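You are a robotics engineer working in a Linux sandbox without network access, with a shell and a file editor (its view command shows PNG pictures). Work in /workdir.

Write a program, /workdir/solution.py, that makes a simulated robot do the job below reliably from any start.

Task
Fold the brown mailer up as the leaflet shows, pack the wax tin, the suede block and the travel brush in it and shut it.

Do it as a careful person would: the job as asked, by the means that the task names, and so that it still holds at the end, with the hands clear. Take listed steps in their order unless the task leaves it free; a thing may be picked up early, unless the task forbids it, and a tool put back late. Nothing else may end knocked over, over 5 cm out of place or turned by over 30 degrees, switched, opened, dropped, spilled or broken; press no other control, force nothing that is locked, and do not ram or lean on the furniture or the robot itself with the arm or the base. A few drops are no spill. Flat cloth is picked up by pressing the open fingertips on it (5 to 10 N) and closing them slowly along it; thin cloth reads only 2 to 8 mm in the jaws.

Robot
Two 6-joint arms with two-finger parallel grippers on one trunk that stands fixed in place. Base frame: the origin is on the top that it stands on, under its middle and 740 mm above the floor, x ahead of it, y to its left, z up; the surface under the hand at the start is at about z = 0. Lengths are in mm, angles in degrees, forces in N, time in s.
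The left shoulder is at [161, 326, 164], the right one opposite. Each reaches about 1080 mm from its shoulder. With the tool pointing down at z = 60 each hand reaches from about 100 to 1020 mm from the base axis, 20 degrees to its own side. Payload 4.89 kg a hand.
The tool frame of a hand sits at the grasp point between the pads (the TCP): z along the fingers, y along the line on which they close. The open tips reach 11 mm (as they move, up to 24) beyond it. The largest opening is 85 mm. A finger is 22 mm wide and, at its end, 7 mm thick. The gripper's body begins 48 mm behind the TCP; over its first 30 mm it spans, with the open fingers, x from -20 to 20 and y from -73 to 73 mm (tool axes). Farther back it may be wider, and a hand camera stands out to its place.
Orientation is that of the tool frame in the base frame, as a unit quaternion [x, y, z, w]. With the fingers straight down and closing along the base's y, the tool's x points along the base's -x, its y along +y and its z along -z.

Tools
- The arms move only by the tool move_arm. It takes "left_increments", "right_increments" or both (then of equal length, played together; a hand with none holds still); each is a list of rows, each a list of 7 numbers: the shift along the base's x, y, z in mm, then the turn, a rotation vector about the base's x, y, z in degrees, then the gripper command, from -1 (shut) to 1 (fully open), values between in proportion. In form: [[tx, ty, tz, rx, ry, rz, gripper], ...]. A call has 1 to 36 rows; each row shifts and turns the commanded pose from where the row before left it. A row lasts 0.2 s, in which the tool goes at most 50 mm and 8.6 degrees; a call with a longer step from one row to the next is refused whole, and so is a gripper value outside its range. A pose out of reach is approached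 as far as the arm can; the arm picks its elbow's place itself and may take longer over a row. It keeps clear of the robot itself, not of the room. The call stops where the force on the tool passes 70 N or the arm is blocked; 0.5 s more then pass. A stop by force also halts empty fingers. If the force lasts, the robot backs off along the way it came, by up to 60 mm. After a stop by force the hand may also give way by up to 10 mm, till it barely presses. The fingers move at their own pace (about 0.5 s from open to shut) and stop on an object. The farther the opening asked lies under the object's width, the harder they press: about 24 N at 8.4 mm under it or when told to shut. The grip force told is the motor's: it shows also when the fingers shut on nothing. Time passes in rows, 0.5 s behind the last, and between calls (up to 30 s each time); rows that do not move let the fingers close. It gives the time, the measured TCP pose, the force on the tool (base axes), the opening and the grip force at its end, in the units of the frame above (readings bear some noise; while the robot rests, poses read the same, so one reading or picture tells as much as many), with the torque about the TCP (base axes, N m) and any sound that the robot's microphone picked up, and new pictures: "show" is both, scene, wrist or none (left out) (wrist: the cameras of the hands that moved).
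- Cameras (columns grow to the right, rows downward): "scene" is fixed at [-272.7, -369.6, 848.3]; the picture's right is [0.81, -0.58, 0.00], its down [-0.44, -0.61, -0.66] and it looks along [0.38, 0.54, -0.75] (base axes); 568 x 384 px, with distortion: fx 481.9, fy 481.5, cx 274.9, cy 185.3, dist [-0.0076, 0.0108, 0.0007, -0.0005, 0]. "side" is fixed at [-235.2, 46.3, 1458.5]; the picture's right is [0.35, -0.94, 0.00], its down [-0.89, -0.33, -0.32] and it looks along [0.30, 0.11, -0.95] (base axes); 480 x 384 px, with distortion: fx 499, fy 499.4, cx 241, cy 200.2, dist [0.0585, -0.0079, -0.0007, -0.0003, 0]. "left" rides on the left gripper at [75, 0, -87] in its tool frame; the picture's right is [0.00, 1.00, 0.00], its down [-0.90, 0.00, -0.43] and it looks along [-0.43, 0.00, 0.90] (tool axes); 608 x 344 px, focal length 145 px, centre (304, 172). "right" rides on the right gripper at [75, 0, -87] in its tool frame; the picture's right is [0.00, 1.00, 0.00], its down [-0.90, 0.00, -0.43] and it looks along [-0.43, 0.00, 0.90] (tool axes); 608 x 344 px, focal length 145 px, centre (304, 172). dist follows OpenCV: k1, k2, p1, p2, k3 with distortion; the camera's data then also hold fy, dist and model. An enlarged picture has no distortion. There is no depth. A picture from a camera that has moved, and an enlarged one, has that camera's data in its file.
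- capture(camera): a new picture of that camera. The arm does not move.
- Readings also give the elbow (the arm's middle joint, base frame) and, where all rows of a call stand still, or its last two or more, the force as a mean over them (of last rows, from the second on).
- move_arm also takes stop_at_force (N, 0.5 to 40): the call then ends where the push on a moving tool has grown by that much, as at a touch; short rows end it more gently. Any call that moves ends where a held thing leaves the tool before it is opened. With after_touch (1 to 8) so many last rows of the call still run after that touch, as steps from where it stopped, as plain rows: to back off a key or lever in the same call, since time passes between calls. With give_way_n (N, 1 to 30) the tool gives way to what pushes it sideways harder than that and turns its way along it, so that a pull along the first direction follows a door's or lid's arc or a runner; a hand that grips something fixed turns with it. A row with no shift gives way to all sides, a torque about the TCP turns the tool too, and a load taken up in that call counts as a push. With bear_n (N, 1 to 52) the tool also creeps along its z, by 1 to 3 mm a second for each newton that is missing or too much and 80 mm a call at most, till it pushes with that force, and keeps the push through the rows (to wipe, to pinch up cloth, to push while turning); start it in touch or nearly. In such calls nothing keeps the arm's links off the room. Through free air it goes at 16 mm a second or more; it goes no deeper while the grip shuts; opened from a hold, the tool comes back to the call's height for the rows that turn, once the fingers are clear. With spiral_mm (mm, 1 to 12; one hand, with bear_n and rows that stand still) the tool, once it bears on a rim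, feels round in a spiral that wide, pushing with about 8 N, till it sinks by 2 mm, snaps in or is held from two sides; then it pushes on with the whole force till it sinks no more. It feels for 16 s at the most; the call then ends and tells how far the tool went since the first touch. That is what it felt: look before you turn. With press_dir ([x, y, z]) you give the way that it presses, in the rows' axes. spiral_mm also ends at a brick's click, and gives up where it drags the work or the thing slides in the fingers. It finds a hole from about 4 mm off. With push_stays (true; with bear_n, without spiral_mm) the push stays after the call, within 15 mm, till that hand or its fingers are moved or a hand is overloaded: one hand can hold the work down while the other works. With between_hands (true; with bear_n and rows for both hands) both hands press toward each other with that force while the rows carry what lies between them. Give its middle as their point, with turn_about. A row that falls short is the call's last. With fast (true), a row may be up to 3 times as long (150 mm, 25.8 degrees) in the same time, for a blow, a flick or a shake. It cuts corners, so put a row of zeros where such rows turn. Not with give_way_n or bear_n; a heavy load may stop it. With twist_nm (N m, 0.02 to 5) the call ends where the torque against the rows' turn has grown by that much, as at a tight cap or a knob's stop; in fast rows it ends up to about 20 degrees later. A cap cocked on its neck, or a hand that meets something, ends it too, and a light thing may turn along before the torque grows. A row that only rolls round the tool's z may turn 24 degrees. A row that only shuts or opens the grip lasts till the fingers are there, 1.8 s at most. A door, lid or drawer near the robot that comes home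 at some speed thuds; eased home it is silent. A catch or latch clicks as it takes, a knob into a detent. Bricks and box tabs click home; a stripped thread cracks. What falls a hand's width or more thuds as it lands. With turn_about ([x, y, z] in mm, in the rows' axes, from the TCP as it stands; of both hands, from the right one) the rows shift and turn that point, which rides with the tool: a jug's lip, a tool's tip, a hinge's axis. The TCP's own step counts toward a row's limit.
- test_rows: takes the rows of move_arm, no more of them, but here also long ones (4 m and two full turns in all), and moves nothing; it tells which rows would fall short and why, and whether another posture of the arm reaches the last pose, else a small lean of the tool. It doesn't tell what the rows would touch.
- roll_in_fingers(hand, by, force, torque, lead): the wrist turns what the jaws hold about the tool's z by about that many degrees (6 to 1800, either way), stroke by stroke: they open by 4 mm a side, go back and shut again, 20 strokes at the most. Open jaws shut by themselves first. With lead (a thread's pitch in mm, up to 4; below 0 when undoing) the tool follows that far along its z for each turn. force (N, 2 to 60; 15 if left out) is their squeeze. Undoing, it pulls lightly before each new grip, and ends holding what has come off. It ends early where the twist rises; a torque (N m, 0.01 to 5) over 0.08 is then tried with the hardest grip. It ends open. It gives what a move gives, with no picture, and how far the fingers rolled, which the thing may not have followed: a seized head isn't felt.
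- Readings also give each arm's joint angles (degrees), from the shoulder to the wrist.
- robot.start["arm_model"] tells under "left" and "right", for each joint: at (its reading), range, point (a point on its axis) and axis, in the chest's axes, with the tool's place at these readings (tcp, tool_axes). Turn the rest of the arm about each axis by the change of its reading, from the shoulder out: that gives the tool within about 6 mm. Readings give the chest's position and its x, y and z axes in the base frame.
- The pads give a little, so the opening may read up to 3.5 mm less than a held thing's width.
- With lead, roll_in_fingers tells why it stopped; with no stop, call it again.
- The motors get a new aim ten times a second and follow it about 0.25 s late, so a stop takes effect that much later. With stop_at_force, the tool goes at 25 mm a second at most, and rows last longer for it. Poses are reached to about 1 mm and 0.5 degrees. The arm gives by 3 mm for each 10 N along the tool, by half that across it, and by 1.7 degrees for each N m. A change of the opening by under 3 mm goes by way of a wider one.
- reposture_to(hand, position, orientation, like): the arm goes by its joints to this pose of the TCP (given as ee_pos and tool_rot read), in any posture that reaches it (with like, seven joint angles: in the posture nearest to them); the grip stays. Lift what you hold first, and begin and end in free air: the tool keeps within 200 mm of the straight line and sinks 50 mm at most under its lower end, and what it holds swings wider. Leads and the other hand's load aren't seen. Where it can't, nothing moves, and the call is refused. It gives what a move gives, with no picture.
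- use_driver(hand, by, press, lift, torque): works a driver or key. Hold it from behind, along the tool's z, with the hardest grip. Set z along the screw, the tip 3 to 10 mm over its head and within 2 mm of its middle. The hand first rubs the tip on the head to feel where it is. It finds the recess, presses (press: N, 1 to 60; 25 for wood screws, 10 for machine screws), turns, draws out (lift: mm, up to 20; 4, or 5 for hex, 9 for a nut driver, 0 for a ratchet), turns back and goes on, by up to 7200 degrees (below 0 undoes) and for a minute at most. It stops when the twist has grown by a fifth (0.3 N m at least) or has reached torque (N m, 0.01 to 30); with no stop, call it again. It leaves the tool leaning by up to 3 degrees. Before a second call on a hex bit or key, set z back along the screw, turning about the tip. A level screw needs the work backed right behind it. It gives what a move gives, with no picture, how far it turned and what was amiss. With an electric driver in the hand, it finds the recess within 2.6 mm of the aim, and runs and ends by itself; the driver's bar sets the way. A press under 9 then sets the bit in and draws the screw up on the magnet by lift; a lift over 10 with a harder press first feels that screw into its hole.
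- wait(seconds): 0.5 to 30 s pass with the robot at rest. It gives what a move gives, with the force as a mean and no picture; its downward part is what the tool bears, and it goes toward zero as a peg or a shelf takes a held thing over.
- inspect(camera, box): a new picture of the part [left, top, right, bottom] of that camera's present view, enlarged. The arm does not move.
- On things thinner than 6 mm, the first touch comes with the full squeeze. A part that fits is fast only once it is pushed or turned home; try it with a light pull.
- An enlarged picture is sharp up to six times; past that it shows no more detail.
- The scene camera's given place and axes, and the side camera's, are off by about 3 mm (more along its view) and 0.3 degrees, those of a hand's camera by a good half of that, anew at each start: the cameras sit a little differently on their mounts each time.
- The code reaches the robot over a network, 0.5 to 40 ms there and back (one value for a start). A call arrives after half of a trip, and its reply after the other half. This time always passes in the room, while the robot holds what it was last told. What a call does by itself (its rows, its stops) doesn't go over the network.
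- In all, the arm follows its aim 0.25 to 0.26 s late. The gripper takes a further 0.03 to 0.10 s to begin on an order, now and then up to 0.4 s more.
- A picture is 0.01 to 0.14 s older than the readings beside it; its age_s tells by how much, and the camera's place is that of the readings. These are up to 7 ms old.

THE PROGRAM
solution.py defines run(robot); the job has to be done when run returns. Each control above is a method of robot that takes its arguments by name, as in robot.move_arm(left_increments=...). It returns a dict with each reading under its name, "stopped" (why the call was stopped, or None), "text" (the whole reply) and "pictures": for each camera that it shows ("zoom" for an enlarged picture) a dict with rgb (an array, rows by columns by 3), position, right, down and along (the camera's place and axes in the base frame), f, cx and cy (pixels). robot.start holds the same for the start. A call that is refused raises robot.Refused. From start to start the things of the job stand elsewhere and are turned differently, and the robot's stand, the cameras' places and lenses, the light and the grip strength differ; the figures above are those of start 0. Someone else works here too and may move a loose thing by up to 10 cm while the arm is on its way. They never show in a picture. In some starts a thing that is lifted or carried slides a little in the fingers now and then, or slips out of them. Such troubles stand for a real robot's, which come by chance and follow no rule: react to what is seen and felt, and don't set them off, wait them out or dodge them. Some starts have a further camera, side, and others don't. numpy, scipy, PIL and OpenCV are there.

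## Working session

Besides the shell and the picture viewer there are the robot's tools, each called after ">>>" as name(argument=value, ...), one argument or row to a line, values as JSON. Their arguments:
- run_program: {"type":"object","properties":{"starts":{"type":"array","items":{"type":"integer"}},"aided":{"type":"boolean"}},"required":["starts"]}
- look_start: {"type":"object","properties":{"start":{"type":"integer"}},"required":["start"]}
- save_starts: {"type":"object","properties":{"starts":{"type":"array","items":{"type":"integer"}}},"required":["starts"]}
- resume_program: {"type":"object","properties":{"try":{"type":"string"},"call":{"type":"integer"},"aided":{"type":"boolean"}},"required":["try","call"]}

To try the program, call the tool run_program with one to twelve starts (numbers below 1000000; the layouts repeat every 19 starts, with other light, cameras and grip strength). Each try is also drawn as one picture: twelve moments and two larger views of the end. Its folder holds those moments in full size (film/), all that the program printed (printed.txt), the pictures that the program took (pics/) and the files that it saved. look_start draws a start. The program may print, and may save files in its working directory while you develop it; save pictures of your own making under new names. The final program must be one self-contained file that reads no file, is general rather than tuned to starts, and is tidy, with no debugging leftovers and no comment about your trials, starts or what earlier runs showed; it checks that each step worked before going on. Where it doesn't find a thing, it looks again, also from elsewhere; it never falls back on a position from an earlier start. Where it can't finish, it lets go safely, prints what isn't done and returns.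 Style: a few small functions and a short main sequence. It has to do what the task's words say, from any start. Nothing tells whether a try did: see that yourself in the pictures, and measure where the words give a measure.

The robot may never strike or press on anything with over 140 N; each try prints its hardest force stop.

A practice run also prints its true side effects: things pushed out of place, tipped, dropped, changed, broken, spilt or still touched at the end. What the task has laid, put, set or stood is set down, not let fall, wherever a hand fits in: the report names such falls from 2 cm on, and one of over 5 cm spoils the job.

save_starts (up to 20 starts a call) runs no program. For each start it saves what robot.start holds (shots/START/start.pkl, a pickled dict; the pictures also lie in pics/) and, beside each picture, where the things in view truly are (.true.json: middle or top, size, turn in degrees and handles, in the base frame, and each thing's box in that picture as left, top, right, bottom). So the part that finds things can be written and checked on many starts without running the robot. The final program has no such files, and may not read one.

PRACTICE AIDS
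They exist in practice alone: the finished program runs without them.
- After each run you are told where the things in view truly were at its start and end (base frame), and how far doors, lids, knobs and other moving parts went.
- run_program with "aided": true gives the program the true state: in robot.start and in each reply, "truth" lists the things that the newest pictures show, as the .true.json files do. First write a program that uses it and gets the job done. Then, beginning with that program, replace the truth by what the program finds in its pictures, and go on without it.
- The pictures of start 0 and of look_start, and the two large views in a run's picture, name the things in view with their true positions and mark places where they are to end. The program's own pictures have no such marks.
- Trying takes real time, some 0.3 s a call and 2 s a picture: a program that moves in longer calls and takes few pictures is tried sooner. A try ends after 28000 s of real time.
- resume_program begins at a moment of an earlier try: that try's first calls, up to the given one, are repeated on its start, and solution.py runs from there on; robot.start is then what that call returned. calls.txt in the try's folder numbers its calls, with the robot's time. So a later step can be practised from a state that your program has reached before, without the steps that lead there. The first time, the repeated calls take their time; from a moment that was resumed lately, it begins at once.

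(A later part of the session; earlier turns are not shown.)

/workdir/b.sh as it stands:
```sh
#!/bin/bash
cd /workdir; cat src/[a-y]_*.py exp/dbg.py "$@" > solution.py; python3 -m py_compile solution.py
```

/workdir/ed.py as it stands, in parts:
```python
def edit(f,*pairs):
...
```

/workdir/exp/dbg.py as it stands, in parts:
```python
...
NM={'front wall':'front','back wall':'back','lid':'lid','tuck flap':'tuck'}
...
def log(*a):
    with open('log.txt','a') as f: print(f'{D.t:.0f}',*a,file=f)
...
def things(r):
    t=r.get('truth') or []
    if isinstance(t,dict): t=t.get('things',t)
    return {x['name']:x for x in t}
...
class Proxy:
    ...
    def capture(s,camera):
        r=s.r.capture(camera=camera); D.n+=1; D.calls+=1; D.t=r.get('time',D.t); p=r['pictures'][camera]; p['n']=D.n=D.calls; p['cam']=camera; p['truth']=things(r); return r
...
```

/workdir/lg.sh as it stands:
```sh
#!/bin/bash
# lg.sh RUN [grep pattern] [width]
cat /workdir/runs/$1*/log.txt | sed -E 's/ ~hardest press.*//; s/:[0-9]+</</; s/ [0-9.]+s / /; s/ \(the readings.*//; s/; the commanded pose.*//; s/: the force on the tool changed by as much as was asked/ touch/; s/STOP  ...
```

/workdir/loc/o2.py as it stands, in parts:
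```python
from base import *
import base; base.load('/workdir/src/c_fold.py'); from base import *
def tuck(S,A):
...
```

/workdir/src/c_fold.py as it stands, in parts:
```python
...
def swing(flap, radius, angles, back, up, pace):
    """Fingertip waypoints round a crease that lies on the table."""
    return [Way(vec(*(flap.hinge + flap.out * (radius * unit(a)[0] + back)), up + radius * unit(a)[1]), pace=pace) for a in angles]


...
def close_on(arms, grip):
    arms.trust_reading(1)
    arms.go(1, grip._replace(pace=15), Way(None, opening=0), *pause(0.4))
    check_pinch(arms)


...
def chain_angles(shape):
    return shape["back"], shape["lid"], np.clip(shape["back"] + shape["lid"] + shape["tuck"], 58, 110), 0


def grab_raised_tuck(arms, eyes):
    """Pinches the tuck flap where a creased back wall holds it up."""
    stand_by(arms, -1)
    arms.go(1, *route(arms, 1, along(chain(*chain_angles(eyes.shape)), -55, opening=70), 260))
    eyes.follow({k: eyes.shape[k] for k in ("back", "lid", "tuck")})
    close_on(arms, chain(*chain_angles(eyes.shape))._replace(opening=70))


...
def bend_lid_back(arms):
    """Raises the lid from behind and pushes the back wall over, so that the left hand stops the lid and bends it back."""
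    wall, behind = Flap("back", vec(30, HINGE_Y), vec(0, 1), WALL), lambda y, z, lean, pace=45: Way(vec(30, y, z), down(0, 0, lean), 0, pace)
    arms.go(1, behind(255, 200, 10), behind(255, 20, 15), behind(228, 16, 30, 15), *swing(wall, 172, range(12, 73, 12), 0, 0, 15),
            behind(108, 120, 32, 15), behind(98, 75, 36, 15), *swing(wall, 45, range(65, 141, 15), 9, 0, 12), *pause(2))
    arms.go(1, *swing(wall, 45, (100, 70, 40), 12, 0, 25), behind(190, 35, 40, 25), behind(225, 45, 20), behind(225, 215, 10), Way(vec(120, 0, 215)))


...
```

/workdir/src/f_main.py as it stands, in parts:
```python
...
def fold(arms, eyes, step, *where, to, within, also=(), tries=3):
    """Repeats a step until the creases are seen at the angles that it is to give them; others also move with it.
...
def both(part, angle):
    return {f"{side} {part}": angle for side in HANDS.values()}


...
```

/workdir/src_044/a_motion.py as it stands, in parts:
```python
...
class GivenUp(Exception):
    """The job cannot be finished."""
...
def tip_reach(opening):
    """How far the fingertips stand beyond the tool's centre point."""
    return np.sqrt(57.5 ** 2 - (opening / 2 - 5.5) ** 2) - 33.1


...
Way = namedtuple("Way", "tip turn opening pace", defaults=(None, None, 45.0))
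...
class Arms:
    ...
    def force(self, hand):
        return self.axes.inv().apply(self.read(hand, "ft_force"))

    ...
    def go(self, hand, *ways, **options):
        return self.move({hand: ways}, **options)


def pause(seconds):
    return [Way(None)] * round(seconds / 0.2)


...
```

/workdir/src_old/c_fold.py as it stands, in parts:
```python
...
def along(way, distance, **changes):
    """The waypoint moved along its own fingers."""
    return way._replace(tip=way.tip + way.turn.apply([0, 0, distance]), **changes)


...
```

>>> run_program(
  starts=[207,226,245,264,283,302],
  aided=true,
)

```text
start 207: the program ran to its end; ended at 183 s after 119 calls; force stops 0; side effects: none; picture: runs/048_start207/film.png
truly, at the start (base frame, mm): brown mailer middle [170.0, -51.0, 1.0], turned -98.0 degrees; wax tin middle [170.0, -331.0, 9.0], turned -122.0 degrees; brown mailer inside top [174.0, -51.0, 2.0], turned -98.0 degrees; suede block middle [19.0, 195.0, 8.0], turned 42.0 degrees; travel brush middle [317.0, -308.0, 11.0], turned 89.0 degrees; brown mailer tuck flap middle [401.0, -85.0, 1.0], turned to -0.0 degrees (shut 90.0, open 0.0); brown mailer left lid wing middle [342.0, 25.0, 1.0], turned to 0.0 degrees (shut 90.0, open 0.0); brown mailer lid middle [326.0, -74.0, 1.0], turned to -0.0 degrees (shut 90.0, open 0.0); brown mailer left back ear middle [262.0, 41.0, 1.0], turned to 0.0 degrees (shut 90.0, open 0.0); brown mailer right lid wing middle [312.0, -173.0, 1.0], turned to 0.0 degrees (shut 90.0, open 0.0); brown mailer back wall middle [249.0, -63.0, 1.0], turned to -0.0 degrees (shut 90.0, open 0.0); brown mailer right back ear middle [232.0, -166.0, 1.0], turned to 0.0 degrees (shut 90.0, open 0.0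); brown mailer left outer wall middle [187.0, 65.0, 1.0], turned to -0.0 degrees (shut 90.0, open 0.0); brown mailer left wall top middle [192.0, 98.0, 1.0], turned to -0.0 degrees (shut 90.0, open 0.0); brown mailer left inner wall middle [197.0, 130.0, 1.0], turned to -0.0 degrees (shut 90.0, open 0.0)
truly, at the end (base frame, mm): brown mailer middle [241.0, -17.0, 1.0], turned -90.0 degrees; wax tin middle [170.0, -331.0, 9.0], turned -122.0 degrees; brown mailer inside top [245.0, -17.0, 2.0], turned -90.0 degrees; suede block middle [19.0, 195.0, 8.0], turned 42.0 degrees; travel brush middle [317.0, -308.0, 11.0], turned 89.0 degrees; brown mailer right lid wing middle [344.0, -117.0, 95.0], turned to 0.4 degrees (shut 90.0, open 0.0); brown mailer left lid wing middle [342.0, 84.0, 95.0], turned to 0.2 degrees (shut 90.0, open 0.0); brown mailer tuck flap middle [381.0, -16.0, 157.0], turned to 26.1 degrees (shut 90.0, open 0.0); brown mailer lid middle [343.0, -16.0, 95.0], turned to -21.4 degrees (shut 90.0, open 0.0); brown mailer right back ear middle [300.0, -121.0, 28.0], turned to 0.3 degrees (shut 90.0, open 0.0); brown mailer left back ear middle [299.0, 88.0, 28.0], turned to 0.2 degrees (shut 90.0, open 0.0); brown mailer right wall top middle [242.0, -167.0, 1.0], turned to -0.0 degrees (shut 90.0, open 0.0); brown mailer left inner wall middle [239.0, 166.0, 1.0], turned to -0.0 degrees (shut 90.0, open 0.0); brown mailer right outer wall middle [242.0, -134.0, 1.0], turned to 0.0 degrees (shut 90.0, open 0.0); brown mailer left wall top middle [240.0, 133.0, 1.0], turned to -0.0 degrees (shut 90.0, open 0.0); brown mailer right inner wall middle [243.0, -200.0, 1.0], turned to -0.0 degrees (shut 90.0, open 0.0)
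truly, parts that move: brown mailer tuck flap turns from 90 (shut) to 0 (open) degrees: -0 at the start, -0 to 59.7 on the way, 26.1 at the end; brown mailer left lid wing turns from 90 (shut) to 0 (open) degrees: 0 at the start, 0 to 0.3 on the way, 0.2 at the end; brown mailer lid turns from 90 (shut) to 0 (open) degrees: -0 at the start, -48.3 to 34.7 on the way, -21.4 at the end; brown mailer left back ear turns from 90 (shut) to 0 (open) degrees: 0 at the start, 0 to 0.3 on the way, 0.2 at the end; brown mailer right lid wing turns from 90 (shut) to 0 (open) degrees: 0 at the start, 0 to 0.5 on the way, 0.4 at the end; brown mailer back wall turns from 90 (shut) to 0 (open) degrees: -0 at the start, -0.1 to 131 on the way, 69.7 at the end; brown mailer right back ear turns from 90 (shut) to 0 (open) degrees: 0 at the start, 0 to 0.4 on the way, 0.3 at the end; brown mailer left outer wall turns from 90 (shut) to 0 (open) degrees: -0 at the start, -0 to 0.5 on the way, 0 at the end
Not finished: the lid crease stands at -20 instead of -38 degrees

start 226: the program ran to its end; ended at 220 s after 131 calls; force stops 0; side effects: none; picture: runs/048_start226/film.png
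truly, at the start (base frame, mm): brown mailer middle [170.0, -51.0, 1.0], turned -98.0 degrees; wax tin middle [170.0, -331.0, 9.0], turned -122.0 degrees; brown mailer inside top [174.0, -51.0, 2.0], turned -98.0 degrees; suede block middle [19.0, 195.0, 8.0], turned 42.0 degrees; travel brush middle [317.0, -308.0, 11.0], turned 89.0 degrees; brown mailer tuck flap middle [401.0, -85.0, 1.0], turned to -0.0 degrees (shut 90.0, open 0.0); brown mailer lid middle [326.0, -74.0, 1.0], turned to -0.0 degrees (shut 90.0, open 0.0); brown mailer left lid wing middle [342.0, 25.0, 1.0], turned to 0.0 degrees (shut 90.0, open 0.0); brown mailer right lid wing middle [312.0, -173.0, 1.0], turned to 0.0 degrees (shut 90.0, open 0.0); brown mailer back wall middle [249.0, -63.0, 1.0], turned to -0.0 degrees (shut 90.0, open 0.0); brown mailer left back ear middle [262.0, 41.0, 1.0], turned to 0.0 degrees (shut 90.0, open 0.0); brown mailer right back ear middle [232.0, -166.0, 1.0], turned to 0.0 degrees (shut 90.0, open 0.0); brown mailer left outer wall middle [187.0, 65.0, 1.0], turned to -0.0 degrees (shut 90.0, open 0.0); brown mailer right outer wall middle [153.0, -167.0, 1.0], turned to -0.0 degrees (shut 90.0, open 0.0); brown mailer left wall top middle [192.0, 98.0, 1.0], turned to -0.0 degrees (shut 90.0, open 0.0)
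truly, at the end (base frame, mm): brown mailer middle [244.0, -15.0, 1.0], turned -90.0 degrees; wax tin middle [420.0, -237.0, 9.0], turned 88.0 degrees; brown mailer inside top [248.0, -15.0, 2.0], turned -90.0 degrees; suede block middle [19.0, 195.0, 8.0], turned 42.0 degrees; travel brush middle [317.0, -308.0, 11.0], turned 89.0 degrees; brown mailer right lid wing middle [365.0, -115.0, 83.0], turned to 0.4 degrees (shut 90.0, open 0.0); brown mailer left lid wing middle [365.0, 86.0, 83.0], turned to 0.2 degrees (shut 90.0, open 0.0); brown mailer tuck flap middle [410.0, -14.0, 141.0], turned to 21.4 degrees (shut 90.0, open 0.0); brown mailer lid middle [365.0, -14.0, 83.0], turned to -8.2 degrees (shut 90.0, open 0.0); brown mailer right back ear middle [310.0, -119.0, 24.0], turned to 0.4 degrees (shut 90.0, open 0.0); brown mailer left back ear middle [310.0, 90.0, 24.0], turned to 0.2 degrees (shut 90.0, open 0.0); brown mailer left inner wall middle [243.0, 168.0, 1.0], turned to -0.1 degrees (shut 90.0, open 0.0); brown mailer left wall top middle [243.0, 136.0, 1.0], turned to -0.1 degrees (shut 90.0, open 0.0); brown mailer right wall top middle [244.0, -165.0, 1.0], turned to 0.0 degrees (shut 90.0, open 0.0); brown mailer right outer wall middle [244.0, -132.0, 1.0], turned to -0.0 degrees (shut 90.0, open 0.0); brown mailer right inner wall middle [244.0, -197.0, 1.0], turned to 0.0 degrees (shut 90.0, open 0.0)
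truly, parts that move: brown mailer tuck flap turns from 90 (shut) to 0 (open) degrees: -0 at the start, -6.1 to 61.2 on the way, 21.4 at the end; brown mailer lid turns from 90 (shut) to 0 (open) degrees: -0 at the start, -30.2 to 28.2 on the way, -8.2 at the end; brown mailer left lid wing turns from 90 (shut) to 0 (open) degrees: 0 at the start, 0 to 0.3 on the way, 0.2 at the end; brown mailer right lid wing turns from 90 (shut) to 0 (open) degrees: 0 at the start, 0 to 0.4 on the way, 0.4 at the end; brown mailer back wall turns from 90 (shut) to 0 (open) degrees: -0 at the start, -0.1 to 128.1 on the way, 52 at the end; brown mailer left back ear turns from 90 (shut) to 0 (open) degrees: 0 at the start, 0 to 0.3 on the way, 0.2 at the end; brown mailer right back ear turns from 90 (shut) to 0 (open) degrees: 0 at the start, 0 to 0.4 on the way, 0.4 at the end; brown mailer left outer wall turns from 90 (shut) to 0 (open) degrees: -0 at the start, -0 to 0.5 on the way, 0.1 at the end
Not finished: the back crease stands at 53 instead of 81 degrees, the lid crease stands at -9 instead of -38 degrees

start 245: the program ran to its end; ended at 215 s after 126 calls; force stops 1, the hardest at 70 N; side effects: none; picture: runs/048_start245/film.png
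truly, at the start (base frame, mm): brown mailer middle [170.0, -51.0, 1.0], turned -98.0 degrees; wax tin middle [170.0, -331.0, 9.0], turned -122.0 degrees; brown mailer inside top [174.0, -51.0, 2.0], turned -98.0 degrees; suede block middle [19.0, 195.0, 8.0], turned 42.0 degrees; travel brush middle [317.0, -308.0, 11.0], turned 89.0 degrees; brown mailer tuck flap middle [401.0, -85.0, 1.0], turned to -0.0 degrees (shut 90.0, open 0.0); brown mailer left lid wing middle [342.0, 25.0, 1.0], turned to 0.0 degrees (shut 90.0, open 0.0); brown mailer lid middle [326.0, -74.0, 1.0], turned to -0.0 degrees (shut 90.0, open 0.0); brown mailer right lid wing middle [312.0, -173.0, 1.0], turned to 0.0 degrees (shut 90.0, open 0.0); brown mailer left back ear middle [262.0, 41.0, 1.0], turned to 0.0 degrees (shut 90.0, open 0.0); brown mailer back wall middle [249.0, -63.0, 1.0], turned to -0.0 degrees (shut 90.0, open 0.0); long post middle [280.0, -1195.0, 71.0], turned -90.0 degrees
truly, at the end (base frame, mm): brown mailer middle [243.0, -17.0, 1.0], turned -90.0 degrees; wax tin middle [421.0, -234.0, 9.0], turned 118.0 degrees; brown mailer inside top [247.0, -17.0, 2.0], turned -90.0 degrees; suede block middle [19.0, 195.0, 8.0], turned 42.0 degrees; travel brush middle [332.0, -309.0, 11.0], turned 66.0 degrees; brown mailer right lid wing middle [351.0, -118.0, 92.0], turned to 0.3 degrees (shut 90.0, open 0.0); brown mailer left lid wing middle [352.0, 83.0, 92.0], turned to 0.2 degrees (shut 90.0, open 0.0); brown mailer tuck flap middle [390.0, -18.0, 154.0], turned to 25.4 degrees (shut 90.0, open 0.0); brown mailer lid middle [351.0, -18.0, 92.0], turned to -14.5 degrees (shut 90.0, open 0.0); brown mailer right back ear middle [304.0, -122.0, 27.0],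 turned to 0.3 degrees (shut 90.0, open 0.0); brown mailer left back ear middle [305.0, 87.0, 27.0], turned to 0.2 degrees (shut 90.0, open 0.0); brown mailer left inner wall middle [244.0, 166.0, 1.0], turned to -0.0 degrees (shut 90.0, open 0.0); brown mailer left wall top middle [243.0, 133.0, 1.0], turned to -0.0 degrees (shut 90.0, open 0.0); brown mailer right wall top middle [242.0, -168.0, 1.0], turned to -0.0 degrees (shut 90.0, open 0.0); brown mailer right outer wall middle [242.0, -134.0, 1.0], turned to 0.0 degrees (shut 90.0, open 0.0); brown mailer back wall middle [306.0, -17.0, 29.0], turned to 62.9 degrees (shut 90.0, open 0.0)
truly, parts that move: brown mailer tuck flap turns from 90 (shut) to 0 (open) degrees: -0 at the start, -1.5 to 62.2 on the way, 25.4 at the end; brown mailer left lid wing turns from 90 (shut) to 0 (open) degrees: 0 at the start, 0 to 0.3 on the way, 0.2 at the end; brown mailer lid turns from 90 (shut) to 0 (open) degrees: -0 at the start, -39.2 to 40.3 on the way, -14.5 at the end; brown mailer right lid wing turns from 90 (shut) to 0 (open) degrees: 0 at the start, 0 to 0.4 on the way, 0.3 at the end; brown mailer left back ear turns from 90 (shut) to 0 (open) degrees: 0 at the start, 0 to 0.3 on the way, 0.2 at the end; brown mailer back wall turns from 90 (shut) to 0 (open) degrees: -0 at the start, -0.1 to 132.1 on the way, 62.9 at the end; brown mailer right back ear turns from 90 (shut) to 0 (open) degrees: 0 at the start, 0 to 0.4 on the way, 0.3 at the end; brown mailer left inner wall turns from 90 (shut) to 0 (open) degrees: -0 at the start, -0 to -0 on the way, -0 at the end
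Not finished: the back crease stands at 63 instead of 81 degrees, the lid crease stands at -15 instead of -38 degrees

start 264: the program ran to its end; ended at 181 s after 114 calls; force stops 1, the hardest at 70 N; side effects: none; picture: runs/048_start264/film.png
truly, at the start (base frame, mm): brown mailer middle [170.0, -51.0, 1.0], turned -98.0 degrees; wax tin middle [170.0, -331.0, 9.0], turned -122.0 degrees; brown mailer inside top [174.0, -51.0, 2.0], turned -98.0 degrees; suede block middle [19.0, 195.0, 8.0], turned 42.0 degrees; travel brush middle [317.0, -308.0, 11.0], turned 89.0 degrees; brown mailer tuck flap middle [401.0, -85.0, 1.0], turned to -0.0 degrees (shut 90.0, open 0.0); brown mailer left lid wing middle [342.0, 25.0, 1.0], turned to 0.0 degrees (shut 90.0, open 0.0); brown mailer lid middle [326.0, -74.0, 1.0], turned to -0.0 degrees (shut 90.0, open 0.0); brown mailer right lid wing middle [312.0, -173.0, 1.0], turned to 0.0 degrees (shut 90.0, open 0.0); brown mailer left back ear middle [262.0, 41.0, 1.0], turned to 0.0 degrees (shut 90.0, open 0.0); brown mailer back wall middle [249.0, -63.0, 1.0], turned to -0.0 degrees (shut 90.0, open 0.0)
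truly, at the end (base frame, mm): brown mailer middle [256.0, -14.0, 27.0], turned -90.0 degrees; wax tin middle [170.0, -331.0, 9.0], turned -122.0 degrees; brown mailer inside top [259.0, -14.0, 26.0], turned -90.0 degrees; suede block middle [19.0, 195.0, 8.0], turned 42.0 degrees; travel brush middle [317.0, -308.0, 11.0], turned 89.0 degrees; brown mailer right front ear middle [192.0, -118.0, 72.0], turned to 0.3 degrees (shut 90.0, open 0.0); brown mailer left front ear middle [193.0, 91.0, 72.0], turned to 0.4 degrees (shut 90.0, open 0.0); brown mailer left inner wall middle [257.0, 169.0, 28.0], turned to -0.0 degrees (shut 90.0, open 0.0); brown mailer right wall top middle [255.0, -164.0, 28.0], turned to 0.0 degrees (shut 90.0, open 0.0); brown mailer left wall top middle [256.0, 137.0, 28.0], turned to -0.0 degrees (shut 90.0, open 0.0); brown mailer right outer wall middle [255.0, -131.0, 27.0], turned to 0.4 degrees (shut 90.0, open 0.0); brown mailer right inner wall middle [255.0, -196.0, 28.0], turned to 0.0 degrees (shut 90.0, open 0.0); brown mailer left outer wall middle [256.0, 103.0, 27.0], turned to 0.4 degrees (shut 90.0, open 0.0); brown mailer right back ear middle [325.0, -118.0, 1.0], turned to 0.3 degrees (shut 90.0, open 0.0); brown mailer left back ear middle [326.0, 91.0, 1.0], turned to 0.3 degrees (shut 90.0, open 0.0); brown mailer front wall middle [191.0, -13.0, 73.0], turned to 7.8 degrees (shut 90.0, open 0.0)
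truly, parts that move: brown mailer tuck flap turns from 90 (shut) to 0 (open) degrees: -0 at the start, -17.8 to 75.7 on the way, 13.8 at the end; brown mailer left lid wing turns from 90 (shut) to 0 (open) degrees: 0 at the start, 0 to 0.3 on the way, 0.2 at the end; brown mailer lid turns from 90 (shut) to 0 (open) degrees: -0 at the start, -29.4 to 57.9 on the way, 7.1 at the end; brown mailer right lid wing turns from 90 (shut) to 0 (open) degrees: 0 at the start, 0 to 0.5 on the way, 0.4 at the end; brown mailer left back ear turns from 90 (shut) to 0 (open) degrees: 0 at the start, 0 to 0.3 on the way, 0.3 at the end; brown mailer back wall turns from 90 (shut) to 0 (open) degrees: -0 at the start, -0.1 to 127.7 on the way, 60.5 at the end; brown mailer right back ear turns from 90 (shut) to 0 (open) degrees: 0 at the start, 0 to 0.4 on the way, 0.3 at the end; brown mailer left inner wall turns from 90 (shut) to 0 (open) degrees: -0 at the start, -0 to -0 on the way, -0 at the end
Not finished: the back crease stands at -1 instead of 81 degrees, the lid crease stands at 2 instead of -38 degrees

start 283: the program ran to its end; ended at 220 s after 132 calls; force stops 0; side effects: none; picture: runs/048_start283/film.png
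truly, at the start (base frame, mm): brown mailer middle [170.0, -51.0, 1.0], turned -98.0 degrees; wax tin middle [170.0, -331.0, 9.0], turned -122.0 degrees; brown mailer inside top [174.0, -51.0, 2.0], turned -98.0 degrees; suede block middle [19.0, 195.0, 8.0], turned 42.0 degrees; travel brush middle [317.0, -308.0, 11.0], turned 89.0 degrees; brown mailer tuck flap middle [401.0, -85.0, 1.0], turned to -0.0 degrees (shut 90.0, open 0.0); brown mailer lid middle [326.0, -74.0, 1.0], turned to -0.0 degrees (shut 90.0, open 0.0); brown mailer left lid wing middle [342.0, 25.0, 1.0], turned to 0.0 degrees (shut 90.0, open 0.0); brown mailer right lid wing middle [312.0, -173.0, 1.0], turned to 0.0 degrees (shut 90.0, open 0.0); brown mailer back wall middle [249.0, -62.0, 1.0], turned to -0.0 degrees (shut 90.0, open 0.0); brown mailer left back ear middle [262.0, 41.0, 1.0], turned to 0.0 degrees (shut 90.0, open 0.0); brown mailer right back ear middle [232.0, -166.0, 1.0], turned to 0.0 degrees (shut 90.0, open 0.0); brown mailer left outer wall middle [187.0, 65.0, 1.0], turned to -0.0 degrees (shut 90.0, open 0.0); brown mailer left wall top middle [192.0, 98.0, 1.0], turned to -0.0 degrees (shut 90.0, open 0.0); brown mailer right outer wall middle [153.0, -167.0, 1.0], turned to -0.0 degrees (shut 90.0, open 0.0); brown mailer left inner wall middle [197.0, 130.0, 1.0], turned to -0.0 degrees (shut 90.0, open 0.0)
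truly, at the end (base frame, mm): brown mailer middle [254.0, -15.0, 1.0], turned -89.0 degrees; wax tin middle [420.0, -234.0, 9.0], turned 88.0 degrees; brown mailer inside top [258.0, -15.0, 2.0], turned -89.0 degrees; suede block middle [19.0, 195.0, 8.0], turned 42.0 degrees; travel brush middle [327.0, -310.0, 11.0], turned 73.0 degrees; brown mailer right lid wing middle [388.0, -113.0, 72.0], turned to 0.4 degrees (shut 90.0, open 0.0); brown mailer left lid wing middle [384.0, 88.0, 72.0], turned to 0.2 degrees (shut 90.0, open 0.0); brown mailer tuck flap middle [439.0, -11.0, 124.0], turned to 9.5 degrees (shut 90.0, open 0.0); brown mailer right back ear middle [327.0, -118.0, 20.0], turned to 0.3 degrees (shut 90.0, open 0.0); brown mailer left back ear middle [323.0, 91.0, 20.0], turned to 0.3 degrees (shut 90.0, open 0.0); brown mailer lid middle [386.0, -12.0, 72.0], turned to 0.7 degrees (shut 90.0, open 0.0); brown mailer right wall top middle [257.0, -165.0, 1.0], turned to -0.0 degrees (shut 90.0, open 0.0); brown mailer left inner wall middle [250.0, 168.0, 1.0], turned to -0.0 degrees (shut 90.0, open 0.0); brown mailer right outer wall middle [257.0, -132.0, 1.0], turned to 0.1 degrees (shut 90.0, open 0.0); brown mailer left wall top middle [251.0, 135.0, 1.0], turned to -0.0 degrees (shut 90.0, open 0.0); brown mailer right inner wall middle [258.0, -198.0, 1.0], turned to -0.0 degrees (shut 90.0, open 0.0)
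truly, parts that move: brown mailer tuck flap turns from 90 (shut) to 0 (open) degrees: -0 at the start, -18.1 to 58.7 on the way, 9.5 at the end; brown mailer lid turns from 90 (shut) to 0 (open) degrees: -0 at the start, -25.7 to 54.7 on the way, 0.7 at the end; brown mailer left lid wing turns from 90 (shut) to 0 (open) degrees: 0 at the start, 0 to 0.3 on the way, 0.2 at the end; brown mailer right lid wing turns from 90 (shut) to 0 (open) degrees: 0 at the start, 0 to 0.4 on the way, 0.4 at the end; brown mailer back wall turns from 90 (shut) to 0 (open) degrees: -0 at the start, -0.1 to 124.7 on the way, 40.1 at the end; brown mailer left back ear turns from 90 (shut) to 0 (open) degrees: 0 at the start, 0 to 0.3 on the way, 0.3 at the end; brown mailer right back ear turns from 90 (shut) to 0 (open) degrees: 0 at the start, 0 to 0.4 on the way, 0.3 at the end; brown mailer left outer wall turns from 90 (shut) to 0 (open) degrees: -0 at the start, -0 to 0.8 on the way, 0.1 at the end
Not finished: the back crease stands at 44 instead of 81 degrees, the lid crease stands at -6 instead of -38 degrees

start 302: the program ran to its end; ended at 220 s after 132 calls; force stops 0; side effects: none; picture: runs/048_start302/film.png
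truly, at the start (base frame, mm): brown mailer middle [170.0, -51.0, 1.0], turned -98.0 degrees; wax tin middle [170.0, -331.0, 9.0], turned -122.0 degrees; brown mailer inside top [174.0, -51.0, 2.0], turned -98.0 degrees; suede block middle [19.0, 195.0, 8.0], turned 42.0 degrees; travel brush middle [317.0, -308.0, 11.0], turned 89.0 degrees; brown mailer tuck flap middle [401.0, -85.0, 1.0], turned to -0.0 degrees (shut 90.0, open 0.0); brown mailer lid middle [326.0, -74.0, 1.0], turned to -0.0 degrees (shut 90.0, open 0.0); brown mailer left lid wing middle [342.0, 25.0, 1.0], turned to 0.0 degrees (shut 90.0, open 0.0); brown mailer back wall middle [249.0, -63.0, 1.0], turned to -0.0 degrees (shut 90.0, open 0.0); brown mailer left back ear middle [262.0, 41.0, 1.0], turned to 0.0 degrees (shut 90.0, open 0.0); brown mailer right lid wing middle [312.0, -173.0, 1.0], turned to 0.0 degrees (shut 90.0, open 0.0); brown mailer right back ear middle [232.0, -166.0, 1.0], turned to 0.0 degrees (shut 90.0, open 0.0); brown mailer left outer wall middle [187.0, 65.0, 1.0], turned to -0.0 degrees (shut 90.0, open 0.0); brown mailer left wall top middle [192.0, 98.0, 1.0], turned to -0.0 degrees (shut 90.0, open 0.0); brown mailer left inner wall middle [197.0, 130.0, 1.0], turned to -0.0 degrees (shut 90.0, open 0.0); brown mailer right outer wall middle [153.0, -167.0, 1.0], turned to -0.0 degrees (shut 90.0, open 0.0)
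truly, at the end (base frame, mm): brown mailer middle [256.0, -16.0, 1.0], turned -90.0 degrees; wax tin middle [420.0, -242.0, 9.0], turned 89.0 degrees; brown mailer inside top [260.0, -16.0, 2.0], turned -90.0 degrees; suede block middle [19.0, 195.0, 8.0], turned 42.0 degrees; travel brush middle [317.0, -308.0, 11.0], turned 89.0 degrees; brown mailer right lid wing middle [400.0, -116.0, 56.0], turned to 0.4 degrees (shut 90.0, open 0.0); brown mailer left lid wing middle [399.0, 85.0, 56.0], turned to 0.2 degrees (shut 90.0, open 0.0); brown mailer right back ear middle [330.0, -120.0, 16.0], turned to 0.3 degrees (shut 90.0, open 0.0); brown mailer left back ear middle [329.0, 89.0, 16.0], turned to 0.3 degrees (shut 90.0, open 0.0); brown mailer left inner wall middle [255.0, 167.0, 1.0], turned to -0.0 degrees (shut 90.0, open 0.0); brown mailer right wall top middle [257.0, -166.0, 1.0], turned to -0.0 degrees (shut 90.0, open 0.0); brown mailer left wall top middle [255.0, 134.0, 1.0], turned to -0.0 degrees (shut 90.0, open 0.0); brown mailer lid middle [399.0, -15.0, 56.0], turned to 0.6 degrees (shut 90.0, open 0.0); brown mailer right outer wall middle [256.0, -133.0, 1.0], turned to 0.0 degrees (shut 90.0, open 0.0); brown mailer right inner wall middle [257.0, -199.0, 1.0], turned to -0.0 degrees (shut 90.0, open 0.0); brown mailer tuck flap middle [463.0, -15.0, 96.0], turned to 5.5 degrees (shut 90.0, open 0.0)
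truly, parts that move: brown mailer tuck flap turns from 90 (shut) to 0 (open) degrees: -0 at the start, -24.1 to 72 on the way, 5.5 at the end; brown mailer lid turns from 90 (shut) to 0 (open) degrees: -0 at the start, -31.6 to 55.8 on the way, 0.6 at the end; brown mailer left lid wing turns from 90 (shut) to 0 (open) degrees: 0 at the start, 0 to 0.2 on the way, 0.2 at the end; brown mailer back wall turns from 90 (shut) to 0 (open) degrees: -0 at the start, -0.1 to 129 on the way, 29.6 at the end; brown mailer left back ear turns from 90 (shut) to 0 (open) degrees: 0 at the start, 0 to 0.3 on the way, 0.3 at the end; brown mailer right lid wing turns from 90 (shut) to 0 (open) degrees: 0 at the start, 0 to 0.4 on the way, 0.4 at the end; brown mailer right back ear turns from 90 (shut) to 0 (open) degrees: 0 at the start, 0 to 0.4 on the way, 0.3 at the end; brown mailer left outer wall turns from 90 (shut) to 0 (open) degrees: -0 at the start, -0 to 0.6 on the way, 0 at the end
Not finished: the back crease stands at 32 instead of 81 degrees, the lid crease stands at -3 instead of -38 degrees
```

```bash
cd /workdir; for s in 207 226 245 264 283 302; do echo == $s; ./lg.sh 048_start$s 'PEEK|FAILED|STOP|look_over<fold|SEE fold' 150 | tail -n +4; done
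```

```text
== 207
88 PEEK ((45, -54, 51, 0), 6) [-0.1, 10.7, 59.7] [ 4. 21.  4.] [-4. -8. 35.]
90 PEEK ((40, -10, 75, 0), 6) [14.1, 28.0, 33.4] [4. 3. 3.] [-2. -7. 34.]
92 PEEK free [17.5, 15.5, 30.5] [-1.  0. -0.] [-3. -8. 34.]
94 PEEK behind [17.5, 15.5, 30.5] [ 0. -1.  0.] [-2. -5. 35.]
96 PEEK in [29.9, 19.9, 32.3] [-0.  1. -0.] [-2. -6. 34.]
97 PEEK at wall [47.8, 21.5, 30.1] [-0.  1.  1.] [-3. -5. 34.]
98 PEEK half [75.8, 16.2, 29.9] [-0.  1. -0.] [-2. -6. 34.]
102 PEEK over [128.3, -30.3, None] [-1.  3.  6.] [-3. -5. 34.]
106 PEEK done [62.6, -8.6, None] [-1.  0.  1.] [-2. -4. 34.]
106 FAILED fold_back_wall<fold the lid was creased the wrong way
114 SEE look_over<fold p63 [238 -14 -90] 425/431 err[-0.7  0.2 -0.3] back=63 lid=-11(-9) tuck=20(19)
132 SEE fold_back_wall<fold p79 [239 -16 -90] 294/301 err[-0.9 -0.6 -0.1]
145 PEEK ((107, 0, 120, 5.5), 0) [95.5, -1.5, 9.6] [  6.   5. -12.] [-3.  2. 44.]
149 PEEK ((12, 0, 51, 2), 0) [13.0, -2.3, 34.9] [ -3. -24.  -7.] [-1. 13. 34.]
153 PEEK ((45, -54, 51, 0), 0) [28.1, -18.1, 41.6] [1. 4. 1.] [-1.  9. 34.]
164 PEEK ((153, -80, 90, 0), 0) [131.0, -48.3, 7.2] [2. 0. 4.] [-2.  6. 34.]
166 PEEK ((90, -40, 90, 0), 0) [70.4, -11.8, 26.2] [ 1. -2. -6.] [-2.  5. 37.]
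170 SEE fold<fold_tray p94 [241 -15 -90] 248/259 err[-1.8 -0.4 -0.3] back=68(70) lid=-17(-21) tuck=25 Lbe=-4(0) Rbe=1(0)
180 SEE look_over<fold p100 [240 -16 -90] 392/428 err[-0.9 -1.2 -0.1] back=69 lid=-20(-21) tuck=24(26)
== 226
117 PEEK ((12, 0, 51, 2), 6) [-0.0, 16.4, 35.9] [1. 8. 2.] [-5. -1. 36.]
120 PEEK ((45, -54, 51, 0), 6) [-0.1, 14.6, 45.1] [ 3. 29.  7.] [ -3. -12.  38.]
122 PEEK ((40, -10, 75, 0), 6) [22.0, 15.5, 38.0] [-1.  1.  1.] [ -3. -10.  38.]
124 PEEK free [17.9, 12.3, 34.6] [-0.  0. -1.] [-3. -9. 38.]
126 PEEK behind [17.9, 12.3, 34.6] [-0. -1. -1.] [-2. -9. 37.]
128 PEEK arc [26.4, 13.4, 35.0] [0. 0. 0.] [-2. -9. 37.]
130 PEEK down [40.4, 17.8, 34.5] [-0.  1. -0.] [-2. -8. 38.]
131 PEEK at wall [49.1, 17.8, 33.8] [0. 0. 0.] [-2. -8. 38.]
133 PEEK half [74.5, 12.6, 33.7] [-1.  2.  0.] [-3. -7. 37.]
136 PEEK over [128.1, -30.2, None] [1. 5. 6.] [-2. -8. 36.]
141 PEEK done [62.5, -9.3, None] [ 1. -0.  0.] [-2. -6. 36.]
141 FAILED fold_back_wall<fold the lid was creased the wrong way
149 SEE look_over<fold p75 [241 -14 -90] 395/428 err[1.2 0.8 0.2] back=64 lid=-13(-9) tuck=24(23)
168 SEE fold_back_wall<fold p91 [240 -15 -90] 257/315 err[ 0.5 -0.1 -0.1]
180 PEEK ((107, 0, 120, 5.5), 0) [94.2, -1.8, 8.7] [  3.   6. -15.] [-2. -1. 48.]
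184 PEEK ((12, 0, 51, 2), 0) [11.7, -2.6, 35.4] [ -2. -28.  -7.] [-1. 13. 35.]
188 PEEK ((45, -54, 51, 0), 0) [25.9, -11.0, 36.2] [0. 2. 0.] [ 0. 12. 32.]
199 PEEK ((153, -80, 90, 0), 0) [114.5, -18.3, -6.0] [10. -1.  6.] [-3.  6. 33.]
201 PEEK ((90, -40, 90, 0), 0) [65.6, -4.6, 21.3] [-4. -2. -6.] [-2.  5. 38.]
206 SEE fold<fold_tray p105 [245 -13 -90] 231/271 err[-1.8  1.1  0.3] back=55(52) lid=-19(-8) tuck=29 Lbe=-12(0) Rbe=2(0)
217 SEE look_over<fold p111 [243 -16 -90] 361/433 err[ 1.1 -0.8  0.1] back=53 lid=-9(-8) tuck=20(21) Lbe=-12(0)
== 245
113 PEEK ((12, 0, 51, 2), 6) [-0.0, 15.9, 36.1] [2. 8. 1.] [-1. -2. 34.]
117 PEEK ((45, -54, 51, 0), 6) [-0.1, 13.9, 46.3] [ 3. 30.  9.] [ -3. -14.  35.]
124 PEEK ((107, 0, 120, 5.5), 6) [89.9, 27.5, 2.8] [1. 1. 0.] [-2. -6. 34.]
127 PEEK ((60, 0, 85, 3), 6) [37.4, 33.4, 14.5] [3. 1. 2.] [-2. -6. 33.]
128 PEEK free [42.4, 18.7, 17.8] [0. 0. 0.] [-1. -5. 34.]
131 PEEK behind [42.4, 18.7, None] [ 0.  0. -0.] [-1. -5. 34.]
132 PEEK in [42.4, 18.7, 17.8] [ 1.  1. -1.] [-1. -4. 33.]
134 PEEK at wall [49.8, 19.1, 17.8] [-0.  0. -0.] [-2. -4. 34.]
135 PEEK half [77.4, 18.6, 17.8] [-0.  1. -0.] [-1. -5. 34.]
139 PEEK over [132.1, -36.8, None] [-0.  4.  5.] [-1. -6. 34.]
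143 PEEK done [64.7, -11.8, None] [-0. -0.  0.] [-1. -3. 34.]
143 FAILED fold_back_wall<fold the lid was creased the wrong way
151 SEE look_over<fold p74 [237 -10 -90] 400/426 err[-1.4 -1.   0.2] back=65 lid=-14(-12) tuck=16(16)
170 SEE fold_back_wall<fold p90 [241 -16 -91] 290/297 err[-0.1 -0.1  0. ]
182 PEEK ((107, 0, 120, 5.5), 0) [95.6, -2.2, 11.1] [ 2.  4. -9.] [-1.  8. 46.]
186 PEEK ((12, 0, 51, 2), 0) [10.5, -2.2, 35.4] [ -3. -32.  -8.] [-1. 17. 37.]
189 PEEK ((45, -54, 51, 0), 0) [23.9, -10.5, 37.4] [-0.  0.  1.] [ 0. 12. 36.]
200 PEEK ((153, -80, 90, 0), 0) [125.3, -39.2, 3.9] [ 2. -0.  4.] [ 0.  7. 36.]
202 PEEK ((90, -40, 90, 0), 0) [65.5, -8.4, 25.5] [ 2. -2. -5.] [-0.  6. 39.]
203   c101 release_tuck<release_tuck lF[0 0 3] R[31 113 166] e[0.8 2.9 -42.1] o39.8 STOP row 1 (left hand): the force on the tool passed its limit at 
203 FAILED release_tuck<release_tuck stopped in row 1 (left hand): the force on the tool passed its limit at 70 N
212 SEE look_over<fold p106 [242 -16 -90] 395/432 err[-1.3 -0.8 -0.3] back=63(63) lid=-15(-14) tuck=24(25)
== 264
88 PEEK ((45, -54, 51, 0), 6) [-0.1, 3.1, 75.7] [ 2. 24.  2.] [ -4. -10.  37.]
90 PEEK ((40, -10, 75, 0), 6) [0.1, 45.0, 30.5] [3. 2. 1.] [ -5. -10.  36.]
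92 PEEK free [13.8, 20.2, 26.8] [ 1. -0. -1.] [ -5. -10.  37.]
94 PEEK behind [13.8, 20.2, 26.8] [-0. -0.  0.] [-3. -9. 36.]
96 PEEK in [23.8, 28.6, 28.8] [0. 0. 0.] [-3. -8. 36.]
97 PEEK at wall [40.0, 33.9, 26.3] [ 0.  0. -0.] [-3. -8. 36.]
99 PEEK half [74.9, 21.4, 26.1] [-1.  1. -1.] [-3. -8. 36.]
102 PEEK over [127.7, -29.4, None] [-0.  4.  5.] [-3. -9. 37.]
107 PEEK done [63.2, -1.7, None] [-0. -0. -0.] [-3. -8. 35.]
107 FAILED fold_back_wall<fold the lid was creased the wrong way
114 SEE look_over<fold p62 [236 -16 -91] 417/427 err[ 1.1 -1.1 -0.1] back=65 lid=-7(-2) tuck=20(17)
133 SEE fold_back_wall<fold p78 [242 -15 -90] 225/301 err[ 1.8 -0.5  0.1] lid=-4(9)
146 PEEK ((107, 0, 120, 5.5), 0) [91.4, 1.4, 6.9] [  6.   7. -13.] [-1. -0. 46.]
150 PEEK ((12, 0, 51, 2), 0) [7.2, -0.5, 34.6] [ -2. -26.  -6.] [-0. 14. 33.]
154 PEEK ((45, -54, 51, 0), 0) [20.9, -0.5, 30.9] [1. 3. 0.] [ 0. 11. 32.]
165 PEEK ((153, -80, 90, 0), 0) [97.3, 10.7, -17.7] [ 4.  1. -1.] [-2.  5. 36.]
167 PEEK ((90, -40, 90, 0), 0) [56.0, 4.6, 18.2] [ 4. -0. -3.] [-2.  3. 38.]
168   c90 release_tuck<release_tuck lF[0 0 6] R[30 110 169] e[-0.2 0.5 -39.4] o40.1 STOP row 1 (left hand): the force on the tool passed its limit at 
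168 FAILED release_tuck<release_tuck stopped in row 1 (left hand): the force on the tool passed its limit at 70 N
178 SEE look_over<fold p95 [247 -15 -90] 281/389 err[  1.3 -10.4  -0.2] back=-1 lid=2 tuck=8
== 283
117 PEEK ((12, 0, 51, 2), 6) [-0.1, 12.0, 41.9] [ 2. 21.  5.] [-4. -5. 34.]
120 PEEK ((45, -54, 51, 0), 6) [-0.1, 8.6, 55.9] [ 4. 33.  6.] [ -3. -19.  35.]
122 PEEK ((40, -10, 75, 0), 6) [4.8, 39.4, 31.0] [-0.  2.  1.] [ -2. -13.  36.]
124 PEEK free [12.3, 24.7, 23.3] [ 0.  0. -0.] [ -4. -13.  36.]
126 PEEK behind [12.3, 24.7, 23.3] [-0.  1. -0.] [ -3. -11.  35.]
128 PEEK arc [19.7, 25.2, 23.3] [-0. -1.  0.] [ -2. -10.  35.]
130 PEEK down [27.6, 34.5, 23.8] [-0.  0. -0.] [ -2. -10.  35.]
131 PEEK at wall [37.4, 36.5, 22.8] [-1.  0. -1.] [-2. -9. 35.]
133 PEEK half [72.4, 25.4, 22.6] [-2.  2. -0.] [-2. -9. 35.]
136 PEEK over [124.7, -25.7, None] [-0.  3.  3.] [ -1. -10.  34.]
141 PEEK done [61.3, -1.3, None] [0. 0. 1.] [-1. -7. 35.]
141 FAILED fold_back_wall<fold the lid was creased the wrong way
149 SEE look_over<fold p75 [233 -15 -90] 353/418 err[ 1.2 -1.  -0.1] back=70 lid=-22(-1) tuck=21(12)
168 SEE fold_back_wall<fold p91 [240 -15 -90] 260/288 err[ 0.2 -0.6  0.2] back=77(58) lid=-28(5) tuck=14(1)
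181 PEEK ((107, 0, 120, 5.5), 0) [86.4, 3.9, 1.6] [ 11.   4. -10.] [-2. -4. 45.]
185 PEEK ((12, 0, 51, 2), 0) [4.2, 2.4, 34.8] [ -1. -19.  -5.] [-1.  9. 34.]
189 PEEK ((45, -54, 51, 0), 0) [7.6, 23.1, 21.3] [0. 4. 3.] [-1.  6. 33.]
200 PEEK ((153, -80, 90, 0), 0) [103.5, 1.9, -18.1] [6. 1. 0.] [-4.  3. 33.]
202 PEEK ((90, -40, 90, 0), 0) [56.6, 9.0, 12.9] [ 0. -2. -1.] [-3.  2. 35.]
206 SEE fold<fold_tray p106 [254 -14 -89] 194/262 err[-0.9  0.2  0. ] front=0(11) back=51(40) lid=-16(1) tuck=22 Lbe=-12(0) Rbe=-7(0)
218 SEE look_over<fold p112 [254 -16 -89] 338/428 err[ 0.7 -0.1  0.3] back=44 lid=-6(1) tuck=17(10) Lbe=-12(0)
== 302
112 PEEK ((12, 0, 51, 2), 6) [-0.1, 11.3, 43.2] [ 4. 21.  5.] [-1. -6. 37.]
115 PEEK ((45, -54, 51, 0), 6) [-0.1, 4.9, 72.0] [ 2. 26.  2.] [ -1. -10.  38.]
123 PEEK ((107, 0, 120, 5.5), 6) [75.2, 48.2, -2.9] [-5.  1.  0.] [-1. -5. 37.]
125 PEEK ((60, 0, 85, 3), 6) [25.2, 50.5, 9.8] [0. 1. 3.] [-2. -3. 36.]
127 PEEK free [34.7, 23.0, 17.7] [-0.  0. -0.] [-1. -2. 37.]
129 PEEK behind [34.7, 23.0, 17.7] [-0.  0. -0.] [-1. -3. 37.]
131 PEEK in [34.7, 23.0, 17.7] [0. 0. 0.] [-2. -2. 36.]
132 PEEK at wall [45.2, 26.6, 17.7] [-0. -1.  0.] [-1. -4. 37.]
134 PEEK half [77.6, 23.0, 17.7] [ 1.  1. -2.] [-2. -3. 36.]
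137 PEEK over [129.0, -31.6, None] [-1.  4.  5.] [-2. -4. 37.]
142 PEEK done [63.9, -2.7, None] [-0. -0.  0.] [-2. -2. 37.]
142 FAILED fold_back_wall<fold the lid was creased the wrong way
149 SEE look_over<fold p75 [237 -12 -90] 413/427 err[ 0.3 -0.8 -0.1] back=65 lid=-7(-3) tuck=16(14)
168 SEE fold_back_wall<fold p91 [247 -16 -90] 254/290 err[ 0.3 -0.4 -0.3] lid=-4(11) tuck=13(5)
182 PEEK ((107, 0, 120, 5.5), 0) [93.5, 1.3, 5.6] [  7.   5. -11.] [-2. -0. 43.]
186 PEEK ((12, 0, 51, 2), 0) [4.5, -0.6, 36.4] [ -2. -22.  -5.] [ 1. 11. 34.]
189 PEEK ((45, -54, 51, 0), 0) [20.2, -0.6, 31.9] [2. 7. 3.] [ 0.  6. 35.]
200 PEEK ((153, -80, 90, 0), 0) [90.6, 23.6, -24.0] [4. 0. 3.] [-2.  4. 36.]
202 PEEK ((90, -40, 90, 0), 0) [56.7, 8.4, 16.2] [ 5. -1. -2.] [-1.  3. 37.]
206 SEE fold<fold_tray p106 [255 -15 -90] 219/282 err[-1.  -0.2 -0.4] back=28(30) lid=-0 tuck=27 Lbe=-9(0) Rbe=1(0)
217 SEE look_over<fold p112 [255 -16 -90] 347/432 err[-0.3 -0.3 -0.2] back=32 lid=-3(1) tuck=24(6) Lbe=-9(0)
```

```bash
cd /workdir && PYTHONPATH=. python3 - <<'EOF'
from ed import edit
edit('src/c_fold.py',
("""    close_on(arms, chain(*chain_angles(eyes.shape))._replace(opening=70))""",
"""    close_on(arms, along(chain(*chain_angles(eyes.shape)), tip_reach(70) - tip_reach(0), opening=70))"""),
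("""behind(228, 16, 30, 15), *swing(wall, 172, range(12, 73, 12), 0, 0, 15),
            behind(108, 120, 32, 15), behind(98, 75, 36, 15), *swing(wall, 45, range(65, 141, 15), 9, 0, 12), *pause(2))""",
"""behind(228, 16, 30, 15), behind(200, 16, 42, 15), behind(103, 17, 44, 15),
            *swing(wall, 45, range(35, 141, 15), 9, 0, 12), *pause(4))"""),
('''"""Raises the lid from behind and pushes the back wall over, so''','''"""Reaches under the lid and pushes the back wall over, so'''))
EOF
cat ed.py; cat > exp/chain.py <<'EOF'

import os
START=int(os.getcwd().split('start')[-1])
def peek(tag,arms):
    T=things(arms.robot.r.capture(camera='left'))
    P={NM[n[13:]]:t['now'] for n,t in T.items() if 'now' in t and n[13:] in NM}
    log('PEEK',tag,[P.get(k) for k in('back','lid','tuck')],arms.force(1).round(),arms.force(-1).round())
class X: s=0; used=False
SLIDE={207:13,226:16,245:20,264:26,283:None}[START]
_chain,_close,_lead,_bend,_rel=chain,close_on,lead,bend_lid_back,release_tuck
def chain(*a):
    if a[0]>70 and not X.used: X.s,X.used=SLIDE or 0,True
    return along(_chain(*a),X.s)
def bend_lid_back(arms): X.s=0; _bend(arms); peek('done',arms)
def lead(arms,start,leg,*a):
    first=not X.used
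    r=_lead(arms,start,leg,*a); peek((leg[-1],r),arms)
    if first and SLIDE is None: arms.go(1,Way(None,opening=12),*pause(1),Way(None,opening=0),*pause(1))
    return r
def fold_tray(arms,eyes):
    fold(arms, eyes, fold_back_wall, to={"back": 81, "lid": -38}, within=14, also={"tuck": 40, **both("back ear", -12)}, tries=3)
    raise GivenUp('exp')
EOF
./b.sh exp/chain.py; grep -n "def bend_lid_back" -A7 src/c_fold.py
```

```text
def edit(f,*pairs):
    s=open('/workdir/src/'+f).read()
    for a,b in pairs:
        if isinstance(a,tuple):
            i=s.index(a[0]); j=s.index(a[1],i) if a[1] else len(s); s=s[:i]+b+s[j:]
        else:
            assert s.count(a)==1,(f,a,s.count(a)); s=s.replace(a,b)
    open('/workdir/src/'+f,'w').write(s)
185:def bend_lid_back(arms):
186-    """Raises the lid from behind and pushes the back wall over, so that the left hand stops the lid and bends it back."""
187-    wall, behind = Flap("back", vec(30, HINGE_Y), vec(0, 1), WALL), lambda y, z, lean, pace=45: Way(vec(30, y, z), down(0, 0, lean), 0, pace)
188-    arms.go(1, behind(255, 200, 10), behind(255, 20, 15), behind(228, 16, 30, 15), *swing(wall, 172, range(12, 73, 12), 0, 0, 15),
189-            behind(108, 120, 32, 15), behind(98, 75, 36, 15), *swing(wall, 45, range(65, 141, 15), 9, 0, 12), *pause(2))
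190-    arms.go(1, *swing(wall, 45, (100, 70, 40), 12, 0, 25), behind(190, 35, 40, 25), behind(225, 45, 20), behind(225, 215, 10), Way(vec(120, 0, 215)))
191-
192-Traceback (most recent call last):
  File "<stdin>", line 2, in <module>
  File "/workdir/ed.py", line 2, in edit
    s=open('/workdir/src/'+f).read()
      ~~~~^^^^^^^^^^^^^^^^^^^
FileNotFoundError: [Errno 2] No such file or directory: '/workdir/src/src/c_fold.py'
```

```bash
cd /workdir && PYTHONPATH=. python3 - <<'EOF'
from ed import edit
edit('c_fold.py',
("""    close_on(arms, chain(*chain_angles(eyes.shape))._replace(opening=70))""",
"""    close_on(arms, along(chain(*chain_angles(eyes.shape)), tip_reach(70) - tip_reach(0), opening=70))"""),
("""behind(228, 16, 30, 15), *swing(wall, 172, range(12, 73, 12), 0, 0, 15),
            behind(108, 120, 32, 15), behind(98, 75, 36, 15), *swing(wall, 45, range(65, 141, 15), 9, 0, 12), *pause(2))""",
"""behind(228, 16, 30, 15), behind(200, 16, 42, 15), behind(103, 17, 44, 15),
            *swing(wall, 45, range(35, 141, 15), 9, 0, 12), *pause(4))"""),
('''"""Raises the lid from behind and pushes the back wall over, so''','''"""Reaches under the lid and pushes the back wall over, so'''))
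EOF
./b.sh exp/chain.py; grep -n "def bend_lid_back" -A7 src/c_fold.py
```

```text
185:def bend_lid_back(arms):
186-    """Reaches under the lid and pushes the back wall over, so that the left hand stops the lid and bends it back."""
187-    wall, behind = Flap("back", vec(30, HINGE_Y), vec(0, 1), WALL), lambda y, z, lean, pace=45: Way(vec(30, y, z), down(0, 0, lean), 0, pace)
188-    arms.go(1, behind(255, 200, 10), behind(255, 20, 15), behind(228, 16, 30, 15), behind(200, 16, 42, 15), behind(103, 17, 44, 15),
189-            *swing(wall, 45, range(35, 141, 15), 9, 0, 12), *pause(4))
190-    arms.go(1, *swing(wall, 45, (100, 70, 40), 12, 0, 25), behind(190, 35, 40, 25), behind(225, 45, 20), behind(225, 215, 10), Way(vec(120, 0, 215)))
191-
192-
```

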